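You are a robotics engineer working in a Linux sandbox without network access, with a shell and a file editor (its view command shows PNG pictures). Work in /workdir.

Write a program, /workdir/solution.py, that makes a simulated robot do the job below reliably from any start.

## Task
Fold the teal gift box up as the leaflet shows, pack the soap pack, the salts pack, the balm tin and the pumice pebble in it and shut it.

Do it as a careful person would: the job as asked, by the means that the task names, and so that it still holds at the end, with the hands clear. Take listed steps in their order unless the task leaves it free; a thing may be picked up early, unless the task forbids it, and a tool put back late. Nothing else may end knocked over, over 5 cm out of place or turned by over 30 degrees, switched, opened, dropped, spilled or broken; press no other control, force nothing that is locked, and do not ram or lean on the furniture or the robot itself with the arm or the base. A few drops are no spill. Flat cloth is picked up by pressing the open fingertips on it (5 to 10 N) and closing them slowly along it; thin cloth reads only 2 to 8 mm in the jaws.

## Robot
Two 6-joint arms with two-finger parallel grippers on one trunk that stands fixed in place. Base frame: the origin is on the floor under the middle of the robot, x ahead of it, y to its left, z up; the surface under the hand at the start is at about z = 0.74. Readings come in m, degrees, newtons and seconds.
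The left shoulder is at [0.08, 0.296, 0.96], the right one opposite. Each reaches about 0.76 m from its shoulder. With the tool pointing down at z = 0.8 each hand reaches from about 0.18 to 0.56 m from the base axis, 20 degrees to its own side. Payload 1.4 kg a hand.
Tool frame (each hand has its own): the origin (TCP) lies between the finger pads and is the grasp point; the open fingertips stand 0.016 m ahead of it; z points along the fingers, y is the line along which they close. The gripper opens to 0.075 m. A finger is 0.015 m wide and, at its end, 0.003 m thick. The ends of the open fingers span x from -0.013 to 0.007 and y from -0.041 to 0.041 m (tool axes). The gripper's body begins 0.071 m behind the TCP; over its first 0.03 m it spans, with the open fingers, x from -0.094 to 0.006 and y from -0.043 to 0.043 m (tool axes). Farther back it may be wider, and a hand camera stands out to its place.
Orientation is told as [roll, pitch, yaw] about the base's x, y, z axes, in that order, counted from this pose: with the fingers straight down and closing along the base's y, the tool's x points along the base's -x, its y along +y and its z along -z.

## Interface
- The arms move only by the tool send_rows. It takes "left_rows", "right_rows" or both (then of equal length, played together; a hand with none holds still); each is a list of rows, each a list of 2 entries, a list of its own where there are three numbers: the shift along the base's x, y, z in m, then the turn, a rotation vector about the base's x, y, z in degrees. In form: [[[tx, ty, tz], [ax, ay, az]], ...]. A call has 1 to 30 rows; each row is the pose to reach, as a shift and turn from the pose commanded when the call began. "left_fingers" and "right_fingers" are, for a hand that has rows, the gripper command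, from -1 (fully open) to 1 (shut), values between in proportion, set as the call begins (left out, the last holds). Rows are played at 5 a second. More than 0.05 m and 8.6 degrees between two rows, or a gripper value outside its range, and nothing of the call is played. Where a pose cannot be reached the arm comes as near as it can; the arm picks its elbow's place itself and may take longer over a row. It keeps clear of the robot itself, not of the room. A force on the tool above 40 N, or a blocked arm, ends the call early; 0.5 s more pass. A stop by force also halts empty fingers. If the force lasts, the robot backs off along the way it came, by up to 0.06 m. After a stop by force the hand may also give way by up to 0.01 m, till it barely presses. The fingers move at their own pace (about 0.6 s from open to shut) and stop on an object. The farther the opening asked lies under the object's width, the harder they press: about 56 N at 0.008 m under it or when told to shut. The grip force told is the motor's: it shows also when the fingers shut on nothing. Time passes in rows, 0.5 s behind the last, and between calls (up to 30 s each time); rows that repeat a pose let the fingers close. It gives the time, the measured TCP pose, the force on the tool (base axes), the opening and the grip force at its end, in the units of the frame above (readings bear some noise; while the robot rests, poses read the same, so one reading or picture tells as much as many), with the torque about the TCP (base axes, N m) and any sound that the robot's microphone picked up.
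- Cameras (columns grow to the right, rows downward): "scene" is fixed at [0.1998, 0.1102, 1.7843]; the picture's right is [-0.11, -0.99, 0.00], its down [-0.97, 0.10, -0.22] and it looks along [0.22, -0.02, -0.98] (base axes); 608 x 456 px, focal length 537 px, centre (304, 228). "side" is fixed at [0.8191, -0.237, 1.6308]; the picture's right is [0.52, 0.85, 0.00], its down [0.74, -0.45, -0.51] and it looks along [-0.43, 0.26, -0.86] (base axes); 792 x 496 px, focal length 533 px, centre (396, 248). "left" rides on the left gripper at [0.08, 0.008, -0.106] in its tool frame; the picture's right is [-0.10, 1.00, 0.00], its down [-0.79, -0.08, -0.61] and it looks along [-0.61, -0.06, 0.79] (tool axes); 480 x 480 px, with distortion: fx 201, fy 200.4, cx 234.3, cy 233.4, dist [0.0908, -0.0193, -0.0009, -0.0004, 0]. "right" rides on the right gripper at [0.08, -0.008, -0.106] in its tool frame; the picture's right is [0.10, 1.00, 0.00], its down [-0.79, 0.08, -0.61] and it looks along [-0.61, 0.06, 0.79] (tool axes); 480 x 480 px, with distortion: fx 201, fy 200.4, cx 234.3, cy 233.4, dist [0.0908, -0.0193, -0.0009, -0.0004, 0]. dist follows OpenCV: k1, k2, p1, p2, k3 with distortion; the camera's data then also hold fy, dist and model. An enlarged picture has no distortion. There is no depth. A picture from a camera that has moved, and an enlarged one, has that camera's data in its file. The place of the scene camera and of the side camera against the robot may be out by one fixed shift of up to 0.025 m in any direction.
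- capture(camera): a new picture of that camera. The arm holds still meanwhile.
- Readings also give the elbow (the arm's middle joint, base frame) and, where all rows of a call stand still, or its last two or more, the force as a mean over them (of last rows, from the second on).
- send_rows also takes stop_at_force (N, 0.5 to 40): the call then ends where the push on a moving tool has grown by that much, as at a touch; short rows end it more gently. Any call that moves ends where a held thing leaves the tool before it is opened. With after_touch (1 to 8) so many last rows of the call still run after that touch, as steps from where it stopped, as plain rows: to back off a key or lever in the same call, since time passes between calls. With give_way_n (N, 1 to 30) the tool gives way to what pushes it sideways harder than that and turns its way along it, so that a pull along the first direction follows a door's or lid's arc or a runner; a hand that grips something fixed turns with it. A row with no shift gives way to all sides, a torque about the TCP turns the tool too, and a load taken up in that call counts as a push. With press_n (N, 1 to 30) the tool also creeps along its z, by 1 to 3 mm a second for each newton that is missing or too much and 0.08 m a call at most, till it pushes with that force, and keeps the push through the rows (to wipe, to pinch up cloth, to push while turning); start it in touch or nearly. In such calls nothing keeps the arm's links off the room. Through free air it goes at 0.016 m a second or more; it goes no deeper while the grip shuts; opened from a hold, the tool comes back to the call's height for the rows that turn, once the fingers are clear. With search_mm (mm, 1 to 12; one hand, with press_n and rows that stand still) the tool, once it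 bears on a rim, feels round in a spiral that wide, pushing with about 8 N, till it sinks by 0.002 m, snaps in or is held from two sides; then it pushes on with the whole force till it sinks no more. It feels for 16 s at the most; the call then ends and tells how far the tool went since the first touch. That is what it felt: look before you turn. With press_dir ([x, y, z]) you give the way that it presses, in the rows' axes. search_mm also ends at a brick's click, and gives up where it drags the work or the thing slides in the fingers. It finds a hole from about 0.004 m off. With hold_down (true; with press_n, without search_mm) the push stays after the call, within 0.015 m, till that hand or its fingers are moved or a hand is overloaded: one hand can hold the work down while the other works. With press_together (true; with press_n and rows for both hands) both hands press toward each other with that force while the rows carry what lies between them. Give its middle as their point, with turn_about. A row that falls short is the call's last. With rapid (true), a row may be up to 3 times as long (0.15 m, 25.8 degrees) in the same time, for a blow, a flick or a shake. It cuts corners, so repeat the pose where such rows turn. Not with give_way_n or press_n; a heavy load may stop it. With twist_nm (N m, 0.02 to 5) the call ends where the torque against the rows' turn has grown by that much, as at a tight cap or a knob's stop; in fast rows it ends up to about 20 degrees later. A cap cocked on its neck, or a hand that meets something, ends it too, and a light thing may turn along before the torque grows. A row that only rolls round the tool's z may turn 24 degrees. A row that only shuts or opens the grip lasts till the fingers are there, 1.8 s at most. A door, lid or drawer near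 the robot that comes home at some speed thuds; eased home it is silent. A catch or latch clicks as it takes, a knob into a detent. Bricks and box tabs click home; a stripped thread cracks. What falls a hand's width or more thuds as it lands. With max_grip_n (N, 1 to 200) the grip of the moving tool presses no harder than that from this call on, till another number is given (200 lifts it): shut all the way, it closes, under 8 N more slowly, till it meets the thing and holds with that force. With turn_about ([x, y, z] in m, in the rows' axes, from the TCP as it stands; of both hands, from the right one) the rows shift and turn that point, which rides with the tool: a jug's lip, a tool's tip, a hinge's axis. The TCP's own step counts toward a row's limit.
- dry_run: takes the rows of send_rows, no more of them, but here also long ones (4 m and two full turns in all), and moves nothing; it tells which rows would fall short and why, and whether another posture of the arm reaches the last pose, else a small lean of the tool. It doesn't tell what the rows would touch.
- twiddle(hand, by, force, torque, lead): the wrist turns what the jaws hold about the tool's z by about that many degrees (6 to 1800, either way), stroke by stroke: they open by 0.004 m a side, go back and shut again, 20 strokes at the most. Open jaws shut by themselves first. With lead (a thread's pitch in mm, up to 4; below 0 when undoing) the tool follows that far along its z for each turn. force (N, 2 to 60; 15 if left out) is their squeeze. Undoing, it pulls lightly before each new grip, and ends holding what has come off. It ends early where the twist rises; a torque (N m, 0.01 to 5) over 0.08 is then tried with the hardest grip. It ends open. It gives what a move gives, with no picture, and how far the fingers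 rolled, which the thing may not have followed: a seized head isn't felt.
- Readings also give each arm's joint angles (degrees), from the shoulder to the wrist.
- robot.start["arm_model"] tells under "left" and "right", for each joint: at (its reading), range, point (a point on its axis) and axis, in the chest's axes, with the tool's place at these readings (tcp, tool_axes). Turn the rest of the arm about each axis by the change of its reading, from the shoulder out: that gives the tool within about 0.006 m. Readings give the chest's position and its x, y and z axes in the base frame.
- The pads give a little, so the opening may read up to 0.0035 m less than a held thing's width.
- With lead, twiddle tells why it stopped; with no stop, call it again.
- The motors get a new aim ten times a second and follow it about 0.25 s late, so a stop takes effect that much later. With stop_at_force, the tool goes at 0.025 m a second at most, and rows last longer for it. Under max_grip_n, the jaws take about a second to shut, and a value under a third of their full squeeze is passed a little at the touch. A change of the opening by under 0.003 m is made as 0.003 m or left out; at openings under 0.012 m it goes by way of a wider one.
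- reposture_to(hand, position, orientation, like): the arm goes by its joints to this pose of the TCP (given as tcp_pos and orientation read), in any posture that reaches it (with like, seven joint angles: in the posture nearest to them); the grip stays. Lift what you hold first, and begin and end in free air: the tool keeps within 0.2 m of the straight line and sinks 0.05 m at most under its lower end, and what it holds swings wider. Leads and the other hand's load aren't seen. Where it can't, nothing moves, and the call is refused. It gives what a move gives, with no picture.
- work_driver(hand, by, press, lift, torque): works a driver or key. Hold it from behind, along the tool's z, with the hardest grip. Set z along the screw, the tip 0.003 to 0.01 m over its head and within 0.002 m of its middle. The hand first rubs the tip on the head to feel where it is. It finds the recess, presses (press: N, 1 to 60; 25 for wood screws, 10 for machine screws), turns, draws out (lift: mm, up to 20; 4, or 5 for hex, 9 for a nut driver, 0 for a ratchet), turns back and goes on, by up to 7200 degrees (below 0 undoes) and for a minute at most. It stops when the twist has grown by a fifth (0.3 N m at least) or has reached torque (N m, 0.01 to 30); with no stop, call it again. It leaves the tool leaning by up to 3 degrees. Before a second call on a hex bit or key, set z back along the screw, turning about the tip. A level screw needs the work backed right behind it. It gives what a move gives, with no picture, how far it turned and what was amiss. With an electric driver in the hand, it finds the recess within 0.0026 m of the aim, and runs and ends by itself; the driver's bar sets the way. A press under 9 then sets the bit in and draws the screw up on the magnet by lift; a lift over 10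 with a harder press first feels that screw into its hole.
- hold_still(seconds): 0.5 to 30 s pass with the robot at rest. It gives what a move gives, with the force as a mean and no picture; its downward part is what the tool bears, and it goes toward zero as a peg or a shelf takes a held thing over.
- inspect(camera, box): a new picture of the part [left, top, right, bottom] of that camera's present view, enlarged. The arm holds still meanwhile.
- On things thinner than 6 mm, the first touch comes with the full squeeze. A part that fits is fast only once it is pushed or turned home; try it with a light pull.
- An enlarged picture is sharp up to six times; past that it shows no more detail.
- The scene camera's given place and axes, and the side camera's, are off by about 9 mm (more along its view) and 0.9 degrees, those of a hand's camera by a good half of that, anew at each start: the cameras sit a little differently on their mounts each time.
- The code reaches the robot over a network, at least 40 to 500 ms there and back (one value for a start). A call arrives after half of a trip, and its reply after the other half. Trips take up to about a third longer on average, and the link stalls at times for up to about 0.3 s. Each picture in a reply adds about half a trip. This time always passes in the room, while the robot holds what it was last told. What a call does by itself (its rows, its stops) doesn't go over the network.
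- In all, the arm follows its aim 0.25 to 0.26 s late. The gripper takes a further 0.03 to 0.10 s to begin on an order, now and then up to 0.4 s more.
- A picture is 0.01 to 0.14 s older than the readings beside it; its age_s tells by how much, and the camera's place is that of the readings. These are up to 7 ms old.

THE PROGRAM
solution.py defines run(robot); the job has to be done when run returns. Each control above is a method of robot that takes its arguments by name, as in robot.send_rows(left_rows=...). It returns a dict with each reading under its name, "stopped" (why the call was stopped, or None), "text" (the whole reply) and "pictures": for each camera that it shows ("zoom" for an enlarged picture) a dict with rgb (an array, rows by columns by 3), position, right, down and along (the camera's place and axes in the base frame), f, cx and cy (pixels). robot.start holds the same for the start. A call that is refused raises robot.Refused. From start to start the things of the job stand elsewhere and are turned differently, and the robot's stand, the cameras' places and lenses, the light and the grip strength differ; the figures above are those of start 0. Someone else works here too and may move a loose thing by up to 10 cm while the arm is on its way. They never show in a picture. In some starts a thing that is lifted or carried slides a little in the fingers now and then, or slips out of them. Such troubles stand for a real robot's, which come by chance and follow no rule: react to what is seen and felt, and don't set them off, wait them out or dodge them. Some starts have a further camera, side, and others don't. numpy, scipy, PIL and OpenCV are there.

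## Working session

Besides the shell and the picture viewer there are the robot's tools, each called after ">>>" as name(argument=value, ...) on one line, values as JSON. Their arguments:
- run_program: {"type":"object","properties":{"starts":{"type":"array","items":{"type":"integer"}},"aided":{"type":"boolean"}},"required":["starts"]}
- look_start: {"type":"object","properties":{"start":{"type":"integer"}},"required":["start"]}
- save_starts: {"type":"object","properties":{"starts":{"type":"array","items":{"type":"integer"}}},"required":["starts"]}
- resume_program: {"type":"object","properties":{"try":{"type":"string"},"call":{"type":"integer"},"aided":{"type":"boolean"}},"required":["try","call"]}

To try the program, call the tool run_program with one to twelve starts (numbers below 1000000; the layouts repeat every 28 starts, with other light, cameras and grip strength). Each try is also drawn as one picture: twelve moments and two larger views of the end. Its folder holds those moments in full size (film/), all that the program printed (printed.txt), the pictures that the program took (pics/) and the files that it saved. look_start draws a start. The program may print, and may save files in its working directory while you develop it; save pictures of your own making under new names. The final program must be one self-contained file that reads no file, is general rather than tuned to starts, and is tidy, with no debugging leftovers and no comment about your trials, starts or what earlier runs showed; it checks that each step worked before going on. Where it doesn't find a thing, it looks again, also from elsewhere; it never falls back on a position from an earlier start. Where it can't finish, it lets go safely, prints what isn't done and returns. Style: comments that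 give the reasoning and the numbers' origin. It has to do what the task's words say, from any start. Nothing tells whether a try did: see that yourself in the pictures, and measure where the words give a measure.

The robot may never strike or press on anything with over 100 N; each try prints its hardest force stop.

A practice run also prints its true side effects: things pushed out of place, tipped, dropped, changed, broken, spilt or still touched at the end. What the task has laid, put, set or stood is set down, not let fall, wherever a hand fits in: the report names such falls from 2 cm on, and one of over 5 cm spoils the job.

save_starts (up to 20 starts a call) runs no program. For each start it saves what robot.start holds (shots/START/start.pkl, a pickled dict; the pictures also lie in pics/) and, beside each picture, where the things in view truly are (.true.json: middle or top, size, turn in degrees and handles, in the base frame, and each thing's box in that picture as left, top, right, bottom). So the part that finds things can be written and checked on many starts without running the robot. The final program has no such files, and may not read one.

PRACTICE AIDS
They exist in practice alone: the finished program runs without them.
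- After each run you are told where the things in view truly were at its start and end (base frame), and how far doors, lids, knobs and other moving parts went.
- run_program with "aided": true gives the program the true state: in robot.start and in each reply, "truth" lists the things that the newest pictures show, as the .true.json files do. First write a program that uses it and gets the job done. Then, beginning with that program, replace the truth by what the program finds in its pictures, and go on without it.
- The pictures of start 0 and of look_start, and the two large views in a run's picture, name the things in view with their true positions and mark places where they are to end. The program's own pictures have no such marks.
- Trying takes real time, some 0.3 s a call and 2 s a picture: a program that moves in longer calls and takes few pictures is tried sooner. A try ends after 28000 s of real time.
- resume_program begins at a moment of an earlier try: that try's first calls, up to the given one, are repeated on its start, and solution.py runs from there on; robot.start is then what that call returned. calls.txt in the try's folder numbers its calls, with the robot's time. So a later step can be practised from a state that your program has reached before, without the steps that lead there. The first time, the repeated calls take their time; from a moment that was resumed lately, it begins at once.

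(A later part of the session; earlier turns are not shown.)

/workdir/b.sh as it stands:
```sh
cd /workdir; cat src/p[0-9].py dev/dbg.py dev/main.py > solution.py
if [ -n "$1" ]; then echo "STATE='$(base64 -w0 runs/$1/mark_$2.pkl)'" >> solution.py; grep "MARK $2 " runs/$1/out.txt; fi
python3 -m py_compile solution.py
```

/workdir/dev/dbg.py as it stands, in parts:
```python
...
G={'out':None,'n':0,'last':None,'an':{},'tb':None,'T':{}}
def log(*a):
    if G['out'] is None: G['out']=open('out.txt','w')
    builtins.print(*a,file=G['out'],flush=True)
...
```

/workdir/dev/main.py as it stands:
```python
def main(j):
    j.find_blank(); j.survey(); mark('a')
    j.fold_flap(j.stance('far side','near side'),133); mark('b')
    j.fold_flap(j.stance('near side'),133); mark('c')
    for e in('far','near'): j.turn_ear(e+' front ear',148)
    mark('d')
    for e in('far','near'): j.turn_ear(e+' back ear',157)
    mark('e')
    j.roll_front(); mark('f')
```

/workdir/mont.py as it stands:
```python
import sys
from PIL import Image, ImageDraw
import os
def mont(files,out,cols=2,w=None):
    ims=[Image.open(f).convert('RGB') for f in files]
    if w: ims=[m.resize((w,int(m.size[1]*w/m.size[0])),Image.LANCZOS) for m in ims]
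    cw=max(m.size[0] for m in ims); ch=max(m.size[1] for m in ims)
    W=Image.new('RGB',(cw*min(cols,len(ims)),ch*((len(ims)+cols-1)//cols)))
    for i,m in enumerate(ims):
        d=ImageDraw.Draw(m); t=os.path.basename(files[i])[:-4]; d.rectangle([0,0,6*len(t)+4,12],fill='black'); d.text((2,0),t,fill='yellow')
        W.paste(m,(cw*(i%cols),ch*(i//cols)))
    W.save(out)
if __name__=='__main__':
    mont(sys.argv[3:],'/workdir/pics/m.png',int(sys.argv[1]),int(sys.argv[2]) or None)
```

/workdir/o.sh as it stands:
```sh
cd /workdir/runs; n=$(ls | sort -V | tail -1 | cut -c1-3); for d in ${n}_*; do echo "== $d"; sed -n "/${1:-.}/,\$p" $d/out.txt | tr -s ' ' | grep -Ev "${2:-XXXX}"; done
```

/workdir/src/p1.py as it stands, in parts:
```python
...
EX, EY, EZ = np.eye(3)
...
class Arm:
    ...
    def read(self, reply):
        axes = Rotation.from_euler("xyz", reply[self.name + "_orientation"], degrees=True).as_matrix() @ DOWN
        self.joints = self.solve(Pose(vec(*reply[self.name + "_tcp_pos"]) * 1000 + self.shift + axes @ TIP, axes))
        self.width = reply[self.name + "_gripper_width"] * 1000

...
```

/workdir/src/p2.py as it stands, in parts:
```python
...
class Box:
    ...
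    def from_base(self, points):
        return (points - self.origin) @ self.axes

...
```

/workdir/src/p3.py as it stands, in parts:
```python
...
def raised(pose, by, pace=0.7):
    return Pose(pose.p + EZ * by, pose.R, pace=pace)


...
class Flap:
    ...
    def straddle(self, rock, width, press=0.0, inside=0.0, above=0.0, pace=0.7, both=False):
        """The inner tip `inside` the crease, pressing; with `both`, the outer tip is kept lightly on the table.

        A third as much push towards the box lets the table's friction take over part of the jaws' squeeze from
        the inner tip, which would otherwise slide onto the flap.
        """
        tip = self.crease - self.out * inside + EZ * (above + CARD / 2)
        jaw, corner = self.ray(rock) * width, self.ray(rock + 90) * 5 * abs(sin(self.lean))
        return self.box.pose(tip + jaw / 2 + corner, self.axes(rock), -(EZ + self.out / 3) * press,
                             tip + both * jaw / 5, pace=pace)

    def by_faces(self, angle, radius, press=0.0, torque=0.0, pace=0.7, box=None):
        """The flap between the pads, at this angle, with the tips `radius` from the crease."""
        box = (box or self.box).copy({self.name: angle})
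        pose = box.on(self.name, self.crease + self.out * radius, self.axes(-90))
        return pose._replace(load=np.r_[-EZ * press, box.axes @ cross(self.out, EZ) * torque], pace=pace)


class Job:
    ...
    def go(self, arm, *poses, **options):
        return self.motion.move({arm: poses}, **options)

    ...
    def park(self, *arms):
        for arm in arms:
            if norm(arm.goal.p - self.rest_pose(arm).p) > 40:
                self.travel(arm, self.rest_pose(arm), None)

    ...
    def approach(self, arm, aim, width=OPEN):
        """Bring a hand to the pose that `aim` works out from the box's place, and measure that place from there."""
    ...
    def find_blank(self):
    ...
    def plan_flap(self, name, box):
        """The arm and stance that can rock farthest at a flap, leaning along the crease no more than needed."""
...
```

>>> run_program(starts=[0,5,15,22], aided=true)

```text
start 0: the program ran to its end; ended at 128 s after 74 calls; force stops 3, the hardest at 57 N; side effects: none; picture: runs/041_start0/film.png
truly, at the start (base frame, m): teal gift box middle [0.386, 0.062, 0.741], turned -159.0 degrees; soap pack middle [0.326, 0.433, 0.751], turned -120.0 degrees; teal gift box inside top [0.387, 0.061, 0.743], turned -159.0 degrees; salts pack middle [0.531, -0.302, 0.751], turned -141.0 degrees; balm tin middle [0.316, -0.292, 0.75], turned 1.0 degrees; pumice pebble middle [0.446, 0.416, 0.751], turned 67.0 degrees; teal gift box inner wall middle [0.325, 0.221, 0.741], turned to 0.0 degrees (shut 90.0, open 0.0); teal gift box right back ear middle [0.311, -0.091, 0.741], turned to 0.0 degrees (shut 90.0, open 0.0); teal gift box wall top middle [0.335, 0.196, 0.741], turned to -0.0 degrees (shut 90.0, open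 0.0); teal gift box front wall middle [0.344, 0.17, 0.741], turned to -0.0 degrees (shut 90.0, open 0.0); teal gift box right lid wing middle [0.361, -0.194, 0.741], turned to 0.0 degrees (shut 90.0, open 0.0); teal gift box back wall middle [0.428, -0.046, 0.741], turned to -0.0 degrees (shut 90.0, open 0.0); teal gift box right side middle [0.269, 0.017, 0.741], turned to 0.0 degrees (shut 90.0, open 0.0); teal gift box left front ear middle [0.461, 0.217, 0.741], turned to -0.0 degrees (shut 90.0, open 0.0); teal gift box right front ear middle [0.227, 0.126, 0.741], turned to -0.0 degrees (shut 90.0, open 0.0); teal gift box lid middle [0.468, -0.149, 0.741], turned to 0.0 degrees (shut 90.0, open 0.0)
truly, at the end (base frame, m): teal gift box middle [0.271, 0.102, 0.742], turned -171.0 degrees; soap pack middle [0.326, 0.433, 0.751], turned -120.0 degrees; teal gift box inside top [0.271, 0.1, 0.743], turned -171.0 degrees; salts pack middle [0.531, -0.305, 0.751], turned -144.0 degrees; balm tin middle [0.316, -0.292, 0.75], turned 1.0 degrees; pumice pebble middle [0.446, 0.416, 0.751], turned 67.0 degrees; teal gift box inner wall middle [0.245, 0.264, 0.757], turned to 38.1 degrees (shut 90.0, open 0.0); teal gift box wall top middle [0.249, 0.243, 0.742], turned to 0.9 degrees (shut 90.0, open 0.0); teal gift box front wall middle [0.253, 0.216, 0.742], turned to 0.1 degrees (shut 90.0, open 0.0); teal gift box left front ear middle [0.377, 0.237, 0.744], turned to 0.5 degrees (shut 90.0, open 0.0); teal gift box lid flap middle [0.324, -0.226, 0.742], turned to 0.0 degrees (shut 90.0, open 0.0); teal gift box right front ear middle [0.129, 0.198, 0.742], turned to -0.0 degrees (shut 90.0, open 0.0); teal gift box right lid wing middle [0.193, -0.143, 0.742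], turned to 0.1 degrees (shut 90.0, open 0.0); teal gift box lid middle [0.307, -0.122, 0.741], turned to -0.0 degrees (shut 90.0, open 0.0); teal gift box left side middle [0.395, 0.121, 0.743], turned to 4.4 degrees (shut 90.0, open 0.0)
truly, parts that move: teal gift box inner wall turns from 90 (shut) to 0 (open) degrees: 0 at the start, 0 to 70.3 on the way, 38.1 at the end; teal gift box right back ear turns from 90 (shut) to 0 (open) degrees: 0 at the start, 0 to 0.9 on the way, 0.9 at the end; teal gift box wall top turns from 90 (shut) to 0 (open) degrees: -0 at the start, -1 to 10.8 on the way, 0.9 at the end; teal gift box front wall turns from 90 (shut) to 0 (open) degrees: -0 at the start, -0.2 to 7.6 on the way, 0.1 at the end; teal gift box right lid wing turns from 90 (shut) to 0 (open) degrees: 0 at the start, 0 to 0.1 on the way, 0.1 at the end; teal gift box back wall turns from 90 (shut) to 0 (open) degrees: -0 at the start, -0 to 0.7 on the way, 0 at the end; teal gift box right side turns from 90 (shut) to 0 (open) degrees: 0 at the start, 0 to 0.7 on the way, 0.6 at the end; teal gift box left front ear turns from 90 (shut) to 0 (open) degrees: -0 at the start, -0 to 0.5 on the way, 0.5 at the end

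start 5: the program ran to its end; ended at 205 s after 122 calls; force stops 3, the hardest at 46 N; side effects: gift box right side is still touched; gift box does not stay where it was left; picture: runs/041_start5/film.png
truly, at the start (base frame, m): teal gift box middle [0.491, 0.063, 0.741], turned 160.0 degrees; soap pack middle [0.351, 0.33, 0.751], turned -59.0 degrees; teal gift box inside top [0.49, 0.061, 0.743], turned 160.0 degrees; salts pack middle [0.509, -0.359, 0.751], turned -1.0 degrees; balm tin middle [0.416, -0.412, 0.75], turned 127.0 degrees; pumice pebble middle [0.503, 0.363, 0.751], turned -136.0 degrees; teal gift box right lid wing middle [0.305, -0.114, 0.741], turned to 0.0 degrees (shut 90.0, open 0.0); teal gift box lid middle [0.415, -0.15, 0.741], turned to 0.0 degrees (shut 90.0, open 0.0); teal gift box right back ear middle [0.334, -0.003, 0.741], turned to 0.0 degrees (shut 90.0, open 0.0); teal gift box lid flap middle [0.379, -0.25, 0.741], turned to 0.0 degrees (shut 90.0, open 0.0); teal gift box right side middle [0.373, 0.105, 0.741], turned to 0.0 degrees (shut 90.0, open 0.0); teal gift box back wall middle [0.452, -0.046, 0.741], turned to -0.0 degrees (shut 90.0, open 0.0); teal gift box right front ear middle [0.412, 0.216, 0.741], turned to -0.0 degrees (shut 90.0, open 0.0); teal gift box left lid wing middle [0.523, -0.192, 0.741], turned to 0.0 degrees (shut 90.0, open 0.0); teal gift box front wall middle [0.53, 0.172, 0.741], turned to -0.0 degrees (shut 90.0, open 0.0); teal gift box left back ear middle [0.57, -0.088, 0.741], turned to 0.0 degrees (shut 90.0, open 0.0)
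truly, at the end (base frame, m): teal gift box middle [0.227, 0.062, 0.741], turned -170.0 degrees; soap pack middle [0.351, 0.33, 0.751], turned -59.0 degrees; teal gift box inside top [0.227, 0.06, 0.743], turned -170.0 degrees; salts pack middle [0.509, -0.359, 0.751], turned -1.0 degrees; balm tin middle [0.416, -0.412, 0.75], turned 127.0 degrees; pumice pebble middle [0.503, 0.363, 0.751], turned -136.0 degrees; teal gift box left side middle [0.35, 0.083, 0.747], turned to 12.3 degrees (shut 90.0, open 0.0); teal gift box left front ear middle [0.33, 0.199, 0.747], turned to 1.2 degrees (shut 90.0, open 0.0); teal gift box front wall middle [0.207, 0.176, 0.742], turned to 0.9 degrees (shut 90.0, open 0.0); teal gift box wall top middle [0.203, 0.203, 0.742], turned to 0.8 degrees (shut 90.0, open 0.0); teal gift box inner wall middle [0.199, 0.224, 0.757], turned to 37.3 degrees (shut 90.0, open 0.0); teal gift box left back ear middle [0.37, -0.03, 0.747], turned to 0.6 degrees (shut 90.0, open 0.0); teal gift box back wall middle [0.247, -0.052, 0.741], turned to -0.0 degrees (shut 90.0, open 0.0); teal gift box right side middle [0.103, 0.041, 0.742], turned to 0.5 degrees (shut 90.0, open 0.0); teal gift box left lid wing middle [0.38, -0.144, 0.742], turned to 0.3 degrees (shut 90.0, open 0.0); teal gift box right back ear middle [0.123, -0.073, 0.742], turned to 0.6 degrees (shut 90.0, open 0.0)
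truly, parts that move: teal gift box right lid wing turns from 90 (shut) to 0 (open) degrees: 0 at the start, 0 to 0.1 on the way, 0.1 at the end; teal gift box lid turns from 90 (shut) to 0 (open) degrees: 0 at the start, 0 to 0 on the way, 0 at the end; teal gift box right back ear turns from 90 (shut) to 0 (open) degrees: 0 at the start, 0 to 1.3 on the way, 0.6 at the end; teal gift box lid flap turns from 90 (shut) to 0 (open) degrees: 0 at the start, 0 to 0.5 on the way, 0.5 at the end; teal gift box right side turns from 90 (shut) to 0 (open) degrees: 0 at the start, 0 to 0.5 on the way, 0.5 at the end; teal gift box back wall turns from 90 (shut) to 0 (open) degrees: -0 at the start, -1.4 to 0.6 on the way, -0 at the end; teal gift box right front ear turns from 90 (shut) to 0 (open) degrees: -0 at the start, -0 to 0.1 on the way, -0 at the end; teal gift box left lid wing turns from 90 (shut) to 0 (open) degrees: 0 at the start, 0 to 0.3 on the way, 0.3 at the end

start 15: the program ran to its end; ended at 143 s after 96 calls; force stops 1, the hardest at 40 N; side effects: none; picture: runs/041_start15/film.png
truly, at the start (base frame, m): teal gift box middle [0.51, 0.094, 0.741], turned -163.0 degrees; soap pack middle [0.426, 0.345, 0.751], turned 59.0 degrees; teal gift box inside top [0.511, 0.092, 0.743], turned -163.0 degrees; salts pack middle [0.568, -0.415, 0.751], turned 105.0 degrees; balm tin middle [0.445, -0.423, 0.75], turned -173.0 degrees; pumice pebble middle [0.581, 0.342, 0.751], turned -160.0 degrees; teal gift box inner wall middle [0.46, 0.256, 0.741], turned to 0.0 degrees (shut 90.0, open 0.0); teal gift box right front ear middle [0.356, 0.169, 0.741], turned to -0.0 degrees (shut 90.0, open 0.0); teal gift box wall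 top middle [0.468, 0.23, 0.741], turned to -0.0 degrees (shut 90.0, open 0.0); teal gift box front wall middle [0.476, 0.204, 0.741], turned to -0.0 degrees (shut 90.0, open 0.0); teal gift box right lid wing middle [0.468, -0.16, 0.741], turned to 0.0 degrees (shut 90.0, open 0.0)
truly, at the end (base frame, m): teal gift box middle [0.376, 0.084, 0.742], turned -174.0 degrees; soap pack middle [0.426, 0.345, 0.751], turned 59.0 degrees; teal gift box inside top [0.376, 0.082, 0.743], turned -174.0 degrees; salts pack middle [0.568, -0.415, 0.751], turned 105.0 degrees; balm tin middle [0.445, -0.423, 0.75], turned -173.0 degrees; pumice pebble middle [0.581, 0.342, 0.751], turned -160.0 degrees; teal gift box left front ear middle [0.489, 0.213, 0.742], turned to 1.3 degrees (shut 90.0, open 0.0); teal gift box left side middle [0.501, 0.096, 0.742], turned to -0.1 degrees (shut 90.0, open 0.0); teal gift box front wall middle [0.365, 0.199, 0.742], turned to 0.0 degrees (shut 90.0, open 0.0); teal gift box wall top middle [0.362, 0.227, 0.742], turned to 1.0 degrees (shut 90.0, open 0.0); teal gift box inner wall middle [0.36, 0.248, 0.757], turned to 38.5 degrees (shut 90.0, open 0.0); teal gift box left back ear middle [0.512, -0.018, 0.742], turned to 1.2 degrees (shut 90.0, open 0.0); teal gift box back wall middle [0.387, -0.031, 0.742], turned to -0.0 degrees (shut 90.0, open 0.0); teal gift box right front ear middle [0.24, 0.189, 0.742], turned to -0.0 degrees (shut 90.0, open 0.0); teal gift box right side middle [0.251, 0.072, 0.742], turned to 0.4 degrees (shut 90.0, open 0.0); teal gift box left lid wing middle [0.514, -0.133, 0.742], turned to 0.5 degrees (shut 90.0, open 0.0)
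truly, parts that move: teal gift box inner wall turns from 90 (shut) to 0 (open) degrees: 0 at the start, 0 to 70.5 on the way, 38.5 at the end; teal gift box right front ear turns from 90 (shut) to 0 (open) degrees: -0 at the start, -0 to 0.1 on the way, -0 at the end; teal gift box wall top turns from 90 (shut) to 0 (open) degrees: -0 at the start, -0.6 to 12.2 on the way, 1 at the end; teal gift box front wall turns from 90 (shut) to 0 (open) degrees: -0 at the start, -0.1 to 7.3 on the way, 0 at the end; teal gift box right lid wing turns from 90 (shut) to 0 (open) degrees: 0 at the start, 0 to 0 on the way, 0 at the end; teal gift box right side turns from 90 (shut) to 0 (open) degrees: 0 at the start, 0 to 0.4 on the way, 0.4 at the end; teal gift box right back ear turns from 90 (shut) to 0 (open) degrees: 0 at the start, 0 to 1.3 on the way, 1.3 at the end; teal gift box left front ear turns from 90 (shut) to 0 (open) degrees: -0 at the start, -0 to 1.3 on the way, 1.3 at the end

start 22: the program ran to its end; ended at 156 s after 102 calls; force stops 5, the hardest at 45 N; side effects: none; picture: runs/041_start22/film.png
truly, at the start (base frame, m): teal gift box middle [0.43, 0.069, 0.741], turned -173.0 degrees; soap pack middle [0.377, 0.339, 0.751], turned -71.0 degrees; teal gift box inside top [0.43, 0.067, 0.743], turned -173.0 degrees; salts pack middle [0.491, -0.369, 0.751], turned -45.0 degrees; balm tin middle [0.377, -0.358, 0.75], turned -64.0 degrees; pumice pebble middle [0.473, 0.397, 0.751], turned 128.0 degrees; teal gift box right front ear middle [0.29, 0.169, 0.741], turned to -0.0 degrees (shut 90.0, open 0.0); teal gift box right side middle [0.305, 0.053, 0.741], turned to 0.0 degrees (shut 90.0, open 0.0); teal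 gift box front wall middle [0.415, 0.184, 0.741], turned to -0.0 degrees (shut 90.0, open 0.0); teal gift box wall top middle [0.411, 0.211, 0.741], turned to -0.0 degrees (shut 90.0, open 0.0); teal gift box right back ear middle [0.32, -0.061, 0.741], turned to 0.0 degrees (shut 90.0, open 0.0); teal gift box inner wall middle [0.408, 0.238, 0.741], turned to 0.0 degrees (shut 90.0, open 0.0); teal gift box right lid wing middle [0.344, -0.173, 0.741], turned to 0.0 degrees (shut 90.0, open 0.0); teal gift box back wall middle [0.445, -0.046, 0.741], turned to -0.0 degrees (shut 90.0, open 0.0); teal gift box left front ear middle [0.539, 0.202, 0.741], turned to -0.0 degrees (shut 90.0, open 0.0); teal gift box lid middle [0.459, -0.155, 0.741], turned to 0.0 degrees (shut 90.0, open 0.0)
truly, at the end (base frame, m): teal gift box middle [0.273, 0.086, 0.741], turned -178.0 degrees; soap pack middle [0.377, 0.339, 0.751], turned -71.0 degrees; teal gift box inside top [0.273, 0.084, 0.743], turned -178.0 degrees; salts pack middle [0.491, -0.369, 0.751], turned -45.0 degrees; balm tin middle [0.377, -0.358, 0.75], turned -64.0 degrees; pumice pebble middle [0.473, 0.397, 0.751], turned 128.0 degrees; teal gift box left side middle [0.398, 0.091, 0.742], turned to 0.0 degrees (shut 90.0, open 0.0); teal gift box left front ear middle [0.394, 0.208, 0.742], turned to 0.3 degrees (shut 90.0, open 0.0); teal gift box front wall middle [0.268, 0.202, 0.742], turned to 0.0 degrees (shut 90.0, open 0.0); teal gift box wall top middle [0.267, 0.229, 0.742], turned to 5.6 degrees (shut 90.0, open 0.0); teal gift box inner wall middle [0.267, 0.251, 0.757], turned to 33.1 degrees (shut 90.0, open 0.0); teal gift box left back ear middle [0.402, -0.025, 0.742], turned to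 0.6 degrees (shut 90.0, open 0.0); teal gift box back wall middle [0.277, -0.03, 0.742], turned to 0.0 degrees (shut 90.0, open 0.0); teal gift box right side middle [0.147, 0.081, 0.742], turned to 0.7 degrees (shut 90.0, open 0.0); teal gift box right front ear middle [0.143, 0.199, 0.742], turned to 0.1 degrees (shut 90.0, open 0.0); teal gift box left lid wing middle [0.397, -0.139, 0.742], turned to 0.1 degrees (shut 90.0, open 0.0)
truly, parts that move: teal gift box right front ear turns from 90 (shut) to 0 (open) degrees: -0 at the start, -0 to 0.2 on the way, 0.1 at the end; teal gift box right side turns from 90 (shut) to 0 (open) degrees: 0 at the start, 0 to 0.8 on the way, 0.7 at the end; teal gift box front wall turns from 90 (shut) to 0 (open) degrees: -0 at the start, -2.2 to 7.2 on the way, 0 at the end; teal gift box wall top turns from 90 (shut) to 0 (open) degrees: -0 at the start, -0 to 16.1 on the way, 5.6 at the end; teal gift box right back ear turns from 90 (shut) to 0 (open) degrees: 0 at the start, 0 to 0.7 on the way, 0.6 at the end; teal gift box inner wall turns from 90 (shut) to 0 (open) degrees: 0 at the start, 0 to 65 on the way, 33.1 at the end; teal gift box right lid wing turns from 90 (shut) to 0 (open) degrees: 0 at the start, 0 to 0 on the way, 0 at the end; teal gift box back wall turns from 90 (shut) to 0 (open) degrees: -0 at the start, -0.5 to 0.3 on the way, 0 at the end
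```

```bash
cd /workdir && ./o.sh . XXXX | cut -c1-150 | head -120
```

```text
== 041_start0
12 edge 205.0 B[ 5 -3 0] 
16 things pu[-6 1 -1] so[-4 2 1] sa[-8 5 -3] ba[-6 2 88] 
MARK a 16 T27
16 flap inner wall left c[ 0. 146.5] f[-1. -0.] lean 0 -3..45 
20 down w66 g0 t-3 I(-11 0) 
21 pinch w48 g10 t-4 I(-11 0) 
22 rock w44 g6 t42 I(-12 0) wt6/0 iw42/0
28 down w67 g0 t-3 I(-12 1) iw18/17
29 pinch w49 g7 t-4 I(-12 1) 
30 rock w38 g9 t43 I(-9 4) iw62/17
37 grasp w2 g56 t-2 I(-8 34) fw7/0 wt11/0 iw70/32
40 carried [405.4 122.8 0.2] to [400. 130. 0.] B[ 5 -3 0] fw8/0 wt10/0 iw70/89
43 carried [401.5 129.4 -0.4] to [400. 130. 0.] B[ 3 -2 0] 
47 free B[ 5 -3 1] iw38/39
47 flap far side left c[101.5 50. ] f[-0. 1.] lean 0 -3..60 
51 down w70 g0 t-4 I(-19 -6) 
52 pinch w51 g2 t-3 I(-10 -6) 
 >> 53 row 19 (left): 42 N 
53 rock w36 g0 t43 I(-36 -2) 
58 down w70 g0 t-7 I(-17 -9) fs2/1
59 pinch w52 g5 t-4 I(-3 -11) 
 >> 60 row 19 (left): 40 N 
60 rock w34 g0 t41 I(-19 -5) 
65 down w70 g0 t-7 I(-16 -11) 
66 pinch w51 g4 t-4 I(-3 -11) 
 >> 67 row 16 (left): 57 N 
67 rock w36 g0 t28 I(-32 -6) 
71 LOST 0.24 
),133); mark('b')
 ~~~~~~~~~~~^^^^^^^^^^^^^^^^^^^^^^^^^^^^^^^^^^^^^^
 File "solution.py", line 1117, in fold_flap
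 radius, top = self.seize(flap), min(90 + flap.last, most)
 ~~~~~~~~~~^^^^^^
 File "solution.py", line 1095, in seize
 there = self.look(arm, 5, [shapes(flap.name, range(0, 66, 3))])
 File "solution.py", line 945, in look
 raise GiveUp("the box is not seen in the shape it should have")
<run_path>.GiveUp: the box is not seen in the shape it should have

== 041_start15
11 edge 318.0 B[-10 2 0] 
15 things so[11 -2 -1] pu[10 -3 1] sa[5 0 1] ba[ 8 -1 -47] 
MARK a 15 T23
15 flap inner wall left c[-22. 146.5] f[-1. -0.] lean -12 -3..40 
19 down w67 g0 t-3 I(-12 3) 
20 pinch w51 g6 t-3 I(-10 2) 
21 rock w47 g12 t38 I(-14 3) wt10/0 iw34/0
27 down w66 g0 t-3 I(-13 3) iw13/14
28 pinch w53 g7 t-3 I(-10 2) 
29 rock w46 g5 t38 I(-10 4) wt12/0 iw45/14
35 down w66 g0 t-3 I(-12 2) iw20/23
36 pinch w49 g8 t-3 I(-9 2) 
37 rock w40 g10 t39 I(-8 4) wt8/0 iw56/23
44 grasp w2 g50 t-2 I(-7 42) fw7/-0 wt11/0 iw70/29
47 carried [444.6 101.8 0.1] to [438. 104. 0.] B[-11 3 0] wt10/0 iw70/86
50 carried [441.9 104.4 -0.3] to [438. 104. 0.] B[-11 3 0] iw70/87
54 free B[-10 2 1] iw39/41
54 flap far side left c[101.5 50. ] f[ 0. -1.] lean -12 -3..55 
58 down w70 g0 t-4 I(-20 -0) iw39/39
59 pinch w41 g5 t-4 I(-15 -0) 
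 >> 60 row 19 (left): 40 N 
60 rock w34 g0 t47 I(-19 2) 
 >> 65 row 15 (left): blocked (hand on something outside)
 >> 69 row 7 (left): blocked (hand on something outside)
 >> 73 row 7 (left): blocked (hand on something outside)
 >> 77 row 7 (left): blocked (hand on something outside)
 >> 81 row 7 (left): blocked (hand on something outside)
 >> 85 row 7 (left): blocked (hand on something outside)
 >> 89 row 7 (left): blocked (hand on something outside)
 >> 93 row 7 (left): blocked (hand on something outside)
n(j)
 ~~~~^^^
 File "solution.py", line 1308, in main
 j.fold_flap(j.stance('far side','near side'),133); mark('b')
 ~~~~~~~~~~~^^^^^^^^^^^^^^^^^^^^^^^^^^^^^^^^^^^^^^
 File "solution.py", line 1117, in fold_flap
 radius, top = self.seize(flap), min(90 + flap.last, most)
 ~~~~~~~~~~^^^^^^
 File "solution.py", line 1105, in seize
 raise GiveUp(f"the {flap.name} does not come up from the table")
<run_path>.GiveUp: the far side does not come up from the table

== 041_start22
12 edge 260.0 B[-1 -5 -1] 
16 things so[-1 5 1] pu[-2 5 -1] sa[4 9 0] ba[ 5 5 -40] 
MARK a 16 T25
16 flap inner wall left c[-22. 146.5] f[-1. -0.] lean 0 -3..45 
20 down w67 g1 t-3 I(-12 -1) 
21 pinch w51 g13 t-3 I(-10 -1) 
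22 rock w45 g9 t43 I(-11 -0) wt15/0 iw33/0
28 down w67 g1 t-3 I(-13 -1) wt3/0 iw12/13
29 pinch w52 g16 t-3 I(-11 -1) 
30 rock w44 g10 t43 I(-11 -2) wt12/0 iw54/13
37 grasp w2 g52 t-2 I(-8 34) fw7/0 wt16/0 iw65/29
40 carried [402.6 102.9 0.9] to [400. 109. 0.] B[-1 -5 -1] iw65/93
44 free B[-1 -5 -1] wt6/0 iw34/42
44 flap far side left c[101.5 50. ] f[-0. 1.] lean 0 -3..60 
48 down w70 g0 t-4 I(-16 -5) iw34/40
49 pinch w57 g13 t-3 I(-11 -5) 
 >> 50 row 19 (left): 40 N 
50 rock w36 g0 t47 I(-31 0) 
55 down w70 g1 t-4 I(-9 -8) 
56 pinch w51 g5 t-4 I(-3 -8) 
 >> 57 row 18 (left): 45 N 
57 rock w34 g0 t35 I(-30 -2) 
 >> 62 row 14 (left): blocked (hand on something outside)
66 down w70 g0 t-4 I(-20 -4) fs0/3
67 pinch w58 g14 t-4 I(-17 -4) 
 >> 68 row 4 (left): 40 N 
68 rock w55 g1 t-0 I(-14 -1) fs2/3
73 down w70 g0 t-5 I(-18 -4) 
74 pinch w54 g10 t-4 I(-13 -4) 
 >> 75 row 19 (left): 40 N 
75 rock w33 g0 t50 I(-23 0) 
 >> 80 row 16 (left): blocked (hand on something outside)
84 down w70 g0 t-4 I(-23 -3) 
85 pinch w60 g8 t-4 I(-19 -3) 
 >> 86 row 18 (left): 40 N 
86 rock w34 g0 t42 I(-17 0) 
```

```bash
cd /workdir && grep -A14 "flap far side" runs/040_start{0,5,15,25}/out.txt | cut -d- -f2- | cut -c1-110 | tr -s ' '; ls runs/041_start15/*.jpg | tr '\n' ' '; python3 mont.py 2 800 runs/041_start15/v0{57,64,68,92}.jpg
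```

```text
0. 1.] lean 0 -3..60 
46 down w69 g0 t-3 I(-11 -10) 
 >> 47 stopped in row 2 (left hand): the force on the tool passed its limit at 40 N 
47 pinch w47 g1 t-3 I(3 -6) 
48 rock w32 g0 t51 I(-5 -15) 
53 down w70 g0 t-2 I(-5 -10) 
54 pinch w49 g12 t-2 I(5 -9) 
 >> 55 stopped in row 12 (left hand): the force on the tool passed its limit at 40 N 
55 rock w44 g0 t26 I(6 -2) fs5/1
60 down w70 g0 t-3 I(-6 -9) wt1/13 iw42/32 fs6/6
61 pinch w48 g15 t-2 I(6 -9) 
62 rock w43 g12 t51 I(-6 -14) fs61/6
68 grasp w2 g56 t-3 I(-10 15) fs85/35
69 over w2 g56 t41 I(-16 7) fs130/35
73 free w75 g0 t-2 I(-40 61) B[-6 -5 0] fs68/72
-
0. 1.] lean 0 -3..60 
42 down w69 g0 t-3 I(-8 -8) 
43 pinch w50 g15 t-2 I(1 -6) 
44 rock w44 g9 t52 I(-7 -11) fs57/-0
49 down w70 g0 t-3 I(-7 -8) fs27/28
50 pinch w41 g7 t-2 I(4 -5) fs32/28
51 rock w36 g9 t52 I(-7 -11) fs92/28
 >> 52 stopped in row 4 (left hand): the held thing left the tool
57 grasp w2 g55 t-1 I(-3 10) fs86/55
58 over w2 g55 t40 I(-17 1) fs127/55
62 free w74 g0 t0 I(-37 62) B[-1 4 0] fs68/70
MARK b 62 T117
62 flap near side right c[-101.5 50. ] f[-0. -1.] lean -36 -10..50 
 >> 66 right hand out of reach, : row 6 (row 6: the arm would meet the robot's body; short by 0.013 m and 2.0
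66 down w70 g0 t-11 I(-14 5) wt1/18 iw49/32
-
1.] lean -12 -3..60 
39 down w69 g0 t-3 I(-16 -7) 
40 pinch w50 g12 t-2 I(-3 -4) 
41 rock w44 g12 t54 I(-8 -11) wt1/10 iw36/30 fs58/-0
46 down w70 g0 t-2 I(-7 -5) iw30/31 fs28/29
47 pinch w42 g11 t-2 I(-1 -4) fs30/29
 >> 48 stopped in row 19 (left hand): the arm was blocked
48 rock w35 g3 t56 I(-5 1) fs94/29
 >> 49 stopped in row 1 (left hand): the held thing left the tool
54 grasp w2 g50 t-1 I(-5 11) fs87/51
55 over w2 g50 t42 I(-14 4) fs131/51
59 free w75 g0 t0 I(-34 66) B[-14 1 0] fs69/68
MARK b 59 T108
59 flap near side left c[-101.5 50. ] f[-0. -1.] lean 24 -20..45 
 >> 62 stopped in row 10 (left hand): the arm was blocked (hand on something outside)
-
1.] lean -12 -3..60 
44 down w69 g0 t-3 I(-13 -10) 
45 pinch w49 g11 t-2 I(-3 -10) 
 >> 46 stopped in row 17 (left hand): the force on the tool passed its limit at 40 N 
46 rock w35 g0 t39 I(-2 -2) fs4/-0
51 down w69 g0 t-4 I(-10 -9) iw40/35 fs4/5
52 pinch w48 g10 t-3 I(2 -9) fs7/5
 >> 53 stopped in row 19 (left hand): the arm was blocked
53 rock w42 g0 t52 I(-0 2) fs44/5
 >> 54 stopped in row 1 (left hand): the held thing left the tool
58 down w69 g0 t-3 I(-11 -10) wt-1/19 fs28/29
59 pinch w40 g3 t-2 I(-1 -10) fs36/29
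 >> 60 stopped in row 9 (left hand): the held thing left the tool
60 rock w27 g2 t20 I(3 -3) fs75/29
66 grasp w2 g55 t-2 I(-10 6) fs86/53
runs/041_start15/v018.jpg runs/041_start15/v026.jpg runs/041_start15/v034.jpg runs/041_start15/v042.jpg runs/041_start15/v047.jpg runs/041_start15/v050.jpg runs/041_start15/v054.jpg runs/041_start15/v057.jpg runs/041_start15/v064.jpg runs/041_start15/v068.jpg runs/041_start15/v072.jpg runs/041_start15/v076.jpg runs/041_start15/v080.jpg runs/041_start15/v084.jpg runs/041_start15/v088.jpg runs/041_start15/v092.jpg runs/041_start15/v096.jpg 
```

View /workdir/pics/m.png

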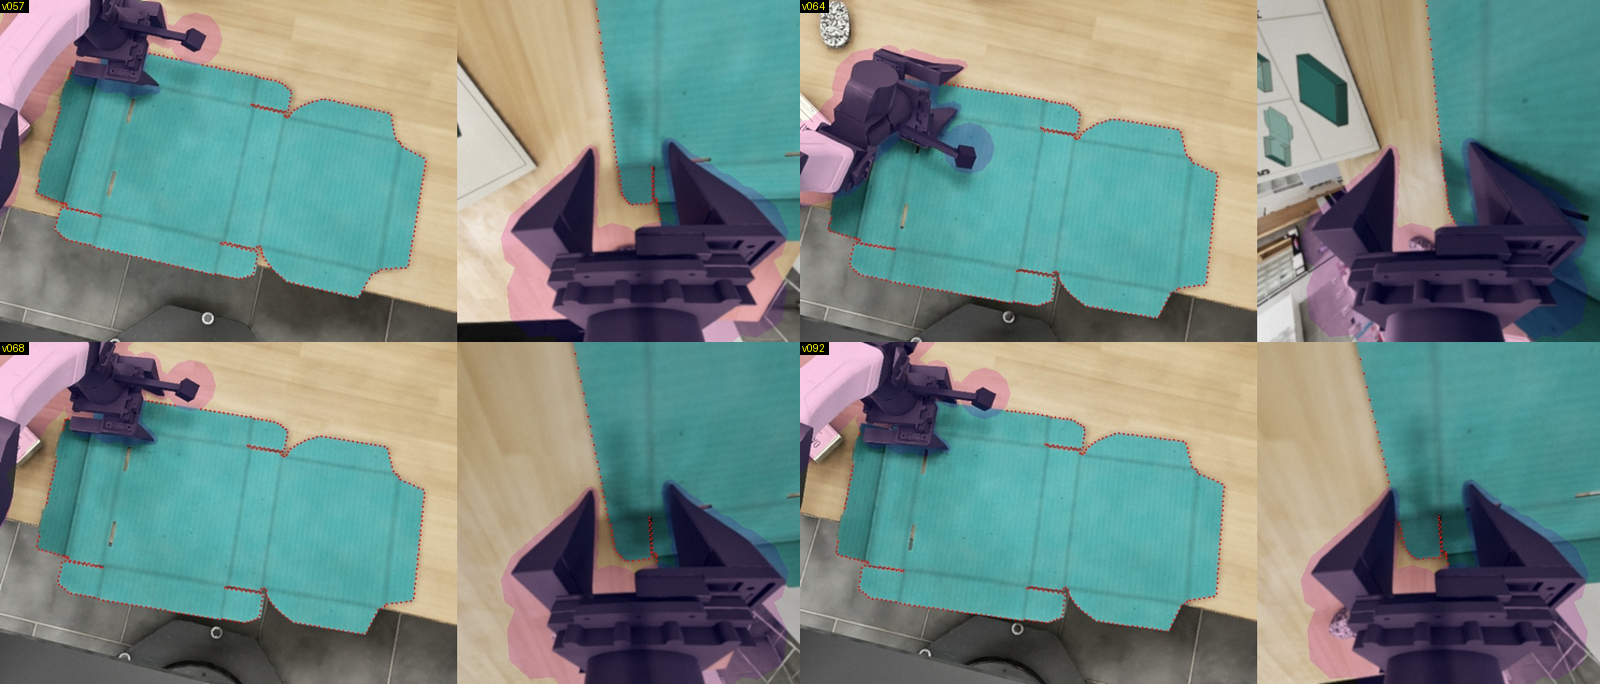

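```bash
cd /workdir && sed -n 57,70p runs/041_start15/calls.txt | cut -c1-400; ls runs/041_start15/ runs/041_start15/film | tr '\n' ' '
```

```text
57 89.0 s capture
58 91.5 s send_rows
59 94.2 s send_rows
60 98.9 s send_rows
61 100.2 s send_rows
62 101.2 s send_rows
63 101.5 s inspect
64 102.0 s capture
65 106.8 s send_rows
66 107.9 s send_rows
67 108.2 s inspect
68 108.7 s capture
69 111.7 s send_rows
70 112.9 s send_rows
runs/041_start15/: calls.txt film film.png mark_a.pkl out.txt pics printed.txt solution.py v018.jpg v026.jpg v034.jpg v042.jpg v047.jpg v050.jpg v054.jpg v057.jpg v064.jpg v068.jpg v072.jpg v076.jpg v080.jpg v084.jpg v088.jpg v092.jpg v096.jpg  runs/041_start15/film: 00_0s.png 01_9s.png 02_23s.png 03_34s.png 04_46s.png 05_59s.png 06_77s.png 07_88s.png 08_100s.png 09_113s.png 10_128s.png 11_143s.png 
```

```bash
cd /workdir
sed -i 's#dev/main.py#dev/${M:-main}.py#' b.sh
python3 - <<'E'
s=open('src/p3.py').read()
a=s.index('        """The inner tip `inside` the crease, pressing; with `both`'); b=s.index('        tip = self.crease - self.out * inside')
s=s[:a]+'        """The inner tip `inside` the crease, pressing; with `both`, the outer tip is kept lightly on the table."""\n'+s[b:]
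s=s.replace("-(EZ + self.out / 3) * press,","-EZ * press,")
open('src/p3.py','w').write(s)
E
cat > dev/m1.py <<'E'
def st(f):
    a=f.arm; P=a.pose; b=f.box; y=P.R[:,1]@b.axes; y*=np.sign(y@f.out); I=b.from_base(P.p)-y*a.width/2-f.crease-[0,0,1.5]
    return 'w%.0f g%.0f t%.0f I%.0f,%.0f a%.0f|'%(a.width,G['last'][a.name+'_gripper_force'],np.degrees(np.arcsin(y[2])),I@f.out,I[2],G['an'].get(f.name,-9)),I[2]
def main(j):
    j.find_blank(); j.park(*j.arms)
    f=j.plan_flap('far side',j.box); arm=f.arm; log(arm.name,f.crease,f.facing,f.lean)
    for mode,P,Gq in(('B',10,0),('C',14,10),('B',15,0),('A',16,15),('C',20,14),('B',20,0),('A',20,20),('D',16,25)):
        ins=12 if mode=='A' else 20; w=70 if mode=='A' else 75
        j.approach(arm,lambda:f.straddle(0,w,0,ins,30),w)
        j.go(arm,f.straddle(-3,w,0,ins,10),f.straddle(-3,w,0,ins,pace=.15),f.straddle(-3,w,P,ins))
        s,z=st(f); o=mode+'%d/%d '%(P,Gq)+s
        if mode=='B':
            for k,(t,wa) in enumerate(((-3,60),(1,56.5),(5,53))):
                j.go(arm,f.straddle(t,wa+2,P,wa+2-48,z),width=wa,wait=2*(k==0)); o+=st(f)[0]
        elif mode=='D':
            j.go(arm,f.straddle(-3,62,P,14,z),width=60,wait=2); o+=st(f)[0]
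            j.go(arm,f.straddle(5,52,P,4,z,pace=1),width=49,squeeze=Gq,wait=1); o+=st(f)[0]
        else:
            i=2 if mode=='A' else 12
            j.go(arm,f.straddle(-3,48+i,P,i,z),width=40,squeeze=Gq,wait=6); o+=st(f)[0]
            j.go(arm,f.straddle(6,48+i,P,i,z)); o+=st(f)[0]
        log(o)
        j.go(arm,raised(arm.goal,0)); j.go(arm,raised(arm.goal,10),width=75)
E
M=m1 ./b.sh
```

```text
(no output)
```

>>> run_program(starts=[1,16,22], aided=true)

```text
start 1: the program ran to its end; ended at 107 s after 81 calls; force stops 0; side effects: none; picture: runs/042_start1/film.png
truly, at the start (base frame, m): teal gift box middle [0.384, 0.113, 0.741], turned -164.0 degrees; soap pack middle [0.346, 0.401, 0.751], turned 178.0 degrees; teal gift box inside top [0.385, 0.111, 0.743], turned -164.0 degrees; salts pack middle [0.466, -0.288, 0.751], turned 3.0 degrees; balm tin middle [0.368, -0.315, 0.75], turned -84.0 degrees; pumice pebble middle [0.448, 0.451, 0.751], turned -122.0 degrees; teal gift box right back ear middle [0.295, -0.033, 0.741], turned to 0.0 degrees (shut 90.0, open 0.0); teal gift box right lid wing middle [0.336, -0.14, 0.741], turned to 0.0 degrees (shut 90.0, open 0.0); teal gift box wall top middle [0.345, 0.25, 0.741], turned to -0.0 degrees (shut 90.0, open 0.0); teal gift box front wall middle [0.353, 0.224, 0.741], turned to -0.0 degrees (shut 90.0, open 0.0); teal gift box inner wall middle [0.338, 0.276, 0.741], turned to 0.0 degrees (shut 90.0, open 0.0); teal gift box right front ear middle [0.232, 0.191, 0.741], turned to -0.0 degrees (shut 90.0, open 0.0); teal gift box right side middle [0.263, 0.078, 0.741], turned to 0.0 degrees (shut 90.0, open 0.0); teal gift box back wall middle [0.416, 0.001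, 0.741], turned to -0.0 degrees (shut 90.0, open 0.0); teal gift box left front ear middle [0.473, 0.26, 0.741], turned to -0.0 degrees (shut 90.0, open 0.0); teal gift box lid middle [0.446, -0.105, 0.741], turned to 0.0 degrees (shut 90.0, open 0.0)
truly, at the end (base frame, m): teal gift box middle [0.37, 0.105, 0.742], turned -162.0 degrees; soap pack middle [0.346, 0.401, 0.751], turned 178.0 degrees; teal gift box inside top [0.37, 0.103, 0.743], turned -162.0 degrees; salts pack middle [0.466, -0.288, 0.751], turned 3.0 degrees; balm tin middle [0.368, -0.315, 0.75], turned -84.0 degrees; pumice pebble middle [0.448, 0.451, 0.751], turned -122.0 degrees; teal gift box left side middle [0.489, 0.143, 0.742], turned to 0.6 degrees (shut 90.0, open 0.0); teal gift box left front ear middle [0.453, 0.255, 0.742], turned to 0.1 degrees (shut 90.0, open 0.0); teal gift box left back ear middle [0.524, 0.033, 0.742], turned to 0.0 degrees (shut 90.0, open 0.0); teal gift box front wall middle [0.334, 0.215, 0.742], turned to 0.1 degrees (shut 90.0, open 0.0); teal gift box back wall middle [0.405, -0.005, 0.742], turned to 0.0 degrees (shut 90.0, open 0.0); teal gift box wall top middle [0.326, 0.241, 0.742], turned to -0.0 degrees (shut 90.0, open 0.0); teal gift box inner wall middle [0.318, 0.267, 0.742], turned to -0.0 degrees (shut 90.0, open 0.0); teal gift box left lid wing middle [0.55, -0.078, 0.742], turned to 0.0 degrees (shut 90.0, open 0.0); teal gift box right side middle [0.25, 0.066, 0.742], turned to 0.0 degrees (shut 90.0, open 0.0); gift box leaflet middle [0.742, 0.109, 0.873], turned -78.0 degrees
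truly, parts that move: teal gift box right back ear turns from 90 (shut) to 0 (open) degrees: 0 at the start, 0 to 0 on the way, 0 at the end; teal gift box right lid wing turns from 90 (shut) to 0 (open) degrees: 0 at the start, 0 to 0 on the way, 0 at the end; teal gift box wall top turns from 90 (shut) to 0 (open) degrees: -0 at the start, -0 to -0 on the way, -0 at the end; teal gift box front wall turns from 90 (shut) to 0 (open) degrees: -0 at the start, -0 to 0.1 on the way, 0.1 at the end; teal gift box inner wall turns from 90 (shut) to 0 (open) degrees: 0 at the start, 0 to 0 on the way, -0 at the end; teal gift box right front ear turns from 90 (shut) to 0 (open) degrees: -0 at the start, -0 to -0 on the way, -0 at the end; teal gift box right side turns from 90 (shut) to 0 (open) degrees: 0 at the start, 0 to 0 on the way, 0 at the end; teal gift box back wall turns from 90 (shut) to 0 (open) degrees: -0 at the start, -0 to 0.1 on the way, 0 at the end

start 16: the program ran to its end; ended at 135 s after 81 calls; force stops 0; side effects: none; picture: runs/042_start16/film.png
truly, at the start (base frame, m): teal gift box middle [0.427, 0.098, 0.741], turned 172.0 degrees; soap pack middle [0.433, 0.443, 0.751], turned -97.0 degrees; teal gift box inside top [0.427, 0.097, 0.743], turned 172.0 degrees; salts pack middle [0.536, -0.265, 0.751], turned 126.0 degrees; balm tin middle [0.386, -0.313, 0.75], turned -168.0 degrees; pumice pebble middle [0.523, 0.4, 0.751], turned -26.0 degrees; teal gift box right front ear middle [0.318, 0.231, 0.741], turned to -0.0 degrees (shut 90.0, open 0.0); teal gift box right lid wing middle [0.282, -0.114, 0.741], turned to 0.0 degrees (shut 90.0, open 0.0); teal gift box lid middle [0.398, -0.126, 0.741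], turned to 0.0 degrees (shut 90.0, open 0.0); teal gift box right back ear middle [0.288, 0.0, 0.741], turned to 0.0 degrees (shut 90.0, open 0.0); teal gift box back wall middle [0.412, -0.017, 0.741], turned to -0.0 degrees (shut 90.0, open 0.0); teal gift box right side middle [0.303, 0.115, 0.741], turned to 0.0 degrees (shut 90.0, open 0.0); teal gift box front wall middle [0.442, 0.213, 0.741], turned to -0.0 degrees (shut 90.0, open 0.0); teal gift box wall top middle [0.446, 0.24, 0.741], turned to -0.0 degrees (shut 90.0, open 0.0); teal gift box inner wall middle [0.449, 0.267, 0.741], turned to 0.0 degrees (shut 90.0, open 0.0); teal gift box lid flap middle [0.384, -0.231, 0.741], turned to 0.0 degrees (shut 90.0, open 0.0)
truly, at the end (base frame, m): teal gift box middle [0.42, 0.098, 0.742], turned 175.0 degrees; soap pack middle [0.433, 0.443, 0.751], turned -97.0 degrees; teal gift box inside top [0.419, 0.096, 0.743], turned 175.0 degrees; salts pack middle [0.536, -0.265, 0.751], turned 126.0 degrees; balm tin middle [0.386, -0.313, 0.75], turned -168.0 degrees; pumice pebble middle [0.523, 0.4, 0.751], turned -26.0 degrees; teal gift box left side middle [0.545, 0.086, 0.742], turned to 0.5 degrees (shut 90.0, open 0.0); teal gift box left front ear middle [0.555, 0.203, 0.742], turned to 0.9 degrees (shut 90.0, open 0.0); teal gift box front wall middle [0.43, 0.213, 0.742], turned to 0.3 degrees (shut 90.0, open 0.0); teal gift box wall top middle [0.433, 0.24, 0.742], turned to -0.0 degrees (shut 90.0, open 0.0); teal gift box inner wall middle [0.435, 0.267, 0.742], turned to -0.0 degrees (shut 90.0, open 0.0); teal gift box left back ear middle [0.534, -0.028, 0.742], turned to 0.0 degrees (shut 90.0, open 0.0); teal gift box back wall middle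 [0.409, -0.018, 0.742], turned to 0.0 degrees (shut 90.0, open 0.0); gift box leaflet middle [0.782, 0.099, 0.873], turned -74.0 degrees; teal gift box right side middle [0.294, 0.109, 0.742], turned to 0.0 degrees (shut 90.0, open 0.0); teal gift box right front ear middle [0.305, 0.226, 0.742], turned to 0.0 degrees (shut 90.0, open 0.0)
truly, parts that move: teal gift box right front ear turns from 90 (shut) to 0 (open) degrees: -0 at the start, -0 to -0 on the way, 0 at the end; teal gift box right lid wing turns from 90 (shut) to 0 (open) degrees: 0 at the start, 0 to 0 on the way, 0 at the end; teal gift box lid turns from 90 (shut) to 0 (open) degrees: 0 at the start, 0 to 0 on the way, 0 at the end; teal gift box right back ear turns from 90 (shut) to 0 (open) degrees: 0 at the start, 0 to 0 on the way, 0 at the end; teal gift box back wall turns from 90 (shut) to 0 (open) degrees: -0 at the start, -0 to -0 on the way, 0 at the end; teal gift box right side turns from 90 (shut) to 0 (open) degrees: 0 at the start, 0 to 0 on the way, 0 at the end; teal gift box front wall turns from 90 (shut) to 0 (open) degrees: -0 at the start, -0 to 0.6 on the way, 0.3 at the end; teal gift box wall top turns from 90 (shut) to 0 (open) degrees: -0 at the start, -0 to -0 on the way, -0 at the end

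start 22: the program ran to its end; ended at 111 s after 81 calls; force stops 0; side effects: none; picture: runs/042_start22/film.png
truly, at the start (base frame, m): teal gift box middle [0.43, 0.069, 0.741], turned -173.0 degrees; soap pack middle [0.377, 0.339, 0.751], turned -71.0 degrees; teal gift box inside top [0.43, 0.067, 0.743], turned -173.0 degrees; salts pack middle [0.491, -0.369, 0.751], turned -45.0 degrees; balm tin middle [0.377, -0.358, 0.75], turned -64.0 degrees; pumice pebble middle [0.473, 0.397, 0.751], turned 128.0 degrees; teal gift box right front ear middle [0.29, 0.169, 0.741], turned to -0.0 degrees (shut 90.0, open 0.0); teal gift box right side middle [0.305, 0.053, 0.741], turned to 0.0 degrees (shut 90.0, open 0.0); teal gift box front wall middle [0.415, 0.184, 0.741], turned to -0.0 degrees (shut 90.0, open 0.0); teal gift box wall top middle [0.411, 0.211, 0.741], turned to -0.0 degrees (shut 90.0, open 0.0); teal gift box right back ear middle [0.32, -0.061, 0.741], turned to 0.0 degrees (shut 90.0, open 0.0); teal gift box inner wall middle [0.408, 0.238, 0.741], turned to 0.0 degrees (shut 90.0, open 0.0); teal gift box right lid wing middle [0.344, -0.173, 0.741], turned to 0.0 degrees (shut 90.0, open 0.0); teal gift box back wall middle [0.445, -0.046, 0.741], turned to -0.0 degrees (shut 90.0, open 0.0); teal gift box left front ear middle [0.539, 0.202, 0.741], turned to -0.0 degrees (shut 90.0, open 0.0); teal gift box lid middle [0.459, -0.155, 0.741], turned to 0.0 degrees (shut 90.0, open 0.0)
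truly, at the end (base frame, m): teal gift box middle [0.421, 0.066, 0.742], turned -171.0 degrees; soap pack middle [0.377, 0.339, 0.751], turned -71.0 degrees; teal gift box inside top [0.421, 0.064, 0.743], turned -171.0 degrees; salts pack middle [0.491, -0.369, 0.751], turned -45.0 degrees; balm tin middle [0.377, -0.358, 0.75], turned -64.0 degrees; pumice pebble middle [0.473, 0.397, 0.751], turned 128.0 degrees; teal gift box left front ear middle [0.527, 0.201, 0.742], turned to 0.0 degrees (shut 90.0, open 0.0); teal gift box left side middle [0.545, 0.085, 0.742], turned to 1.1 degrees (shut 90.0, open 0.0); teal gift box front wall middle [0.403, 0.18, 0.742], turned to 0.0 degrees (shut 90.0, open 0.0); teal gift box wall top middle [0.399, 0.207, 0.742], turned to -0.0 degrees (shut 90.0, open 0.0); teal gift box inner wall middle [0.394, 0.234, 0.742], turned to -0.0 degrees (shut 90.0, open 0.0); teal gift box left back ear middle [0.563, -0.029, 0.742], turned to 0.0 degrees (shut 90.0, open 0.0); teal gift box back wall middle [0.439, -0.049, 0.741], turned to -0.0 degrees (shut 90.0, open 0.0); teal gift box right front ear middle [0.279, 0.162, 0.742], turned to 0.0 degrees (shut 90.0, open 0.0); teal gift box right side middle [0.297, 0.046, 0.742], turned to 0.0 degrees (shut 90.0, open 0.0); gift box leaflet middle [0.796, 0.033, 0.873], turned -91.0 degrees
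truly, parts that move: teal gift box right front ear turns from 90 (shut) to 0 (open) degrees: -0 at the start, -0 to -0 on the way, 0 at the end; teal gift box right side turns from 90 (shut) to 0 (open) degrees: 0 at the start, 0 to 0 on the way, 0 at the end; teal gift box front wall turns from 90 (shut) to 0 (open) degrees: -0 at the start, -0 to -0 on the way, 0 at the end; teal gift box wall top turns from 90 (shut) to 0 (open) degrees: -0 at the start, -0 to -0 on the way, -0 at the end; teal gift box right back ear turns from 90 (shut) to 0 (open) degrees: 0 at the start, 0 to 0 on the way, 0 at the end; teal gift box inner wall turns from 90 (shut) to 0 (open) degrees: 0 at the start, 0 to 0 on the way, -0 at the end; teal gift box right lid wing turns from 90 (shut) to 0 (open) degrees: 0 at the start, 0 to 0 on the way, 0 at the end; teal gift box back wall turns from 90 (shut) to 0 (open) degrees: -0 at the start, -0 to -0 on the way, -0 at the end
```

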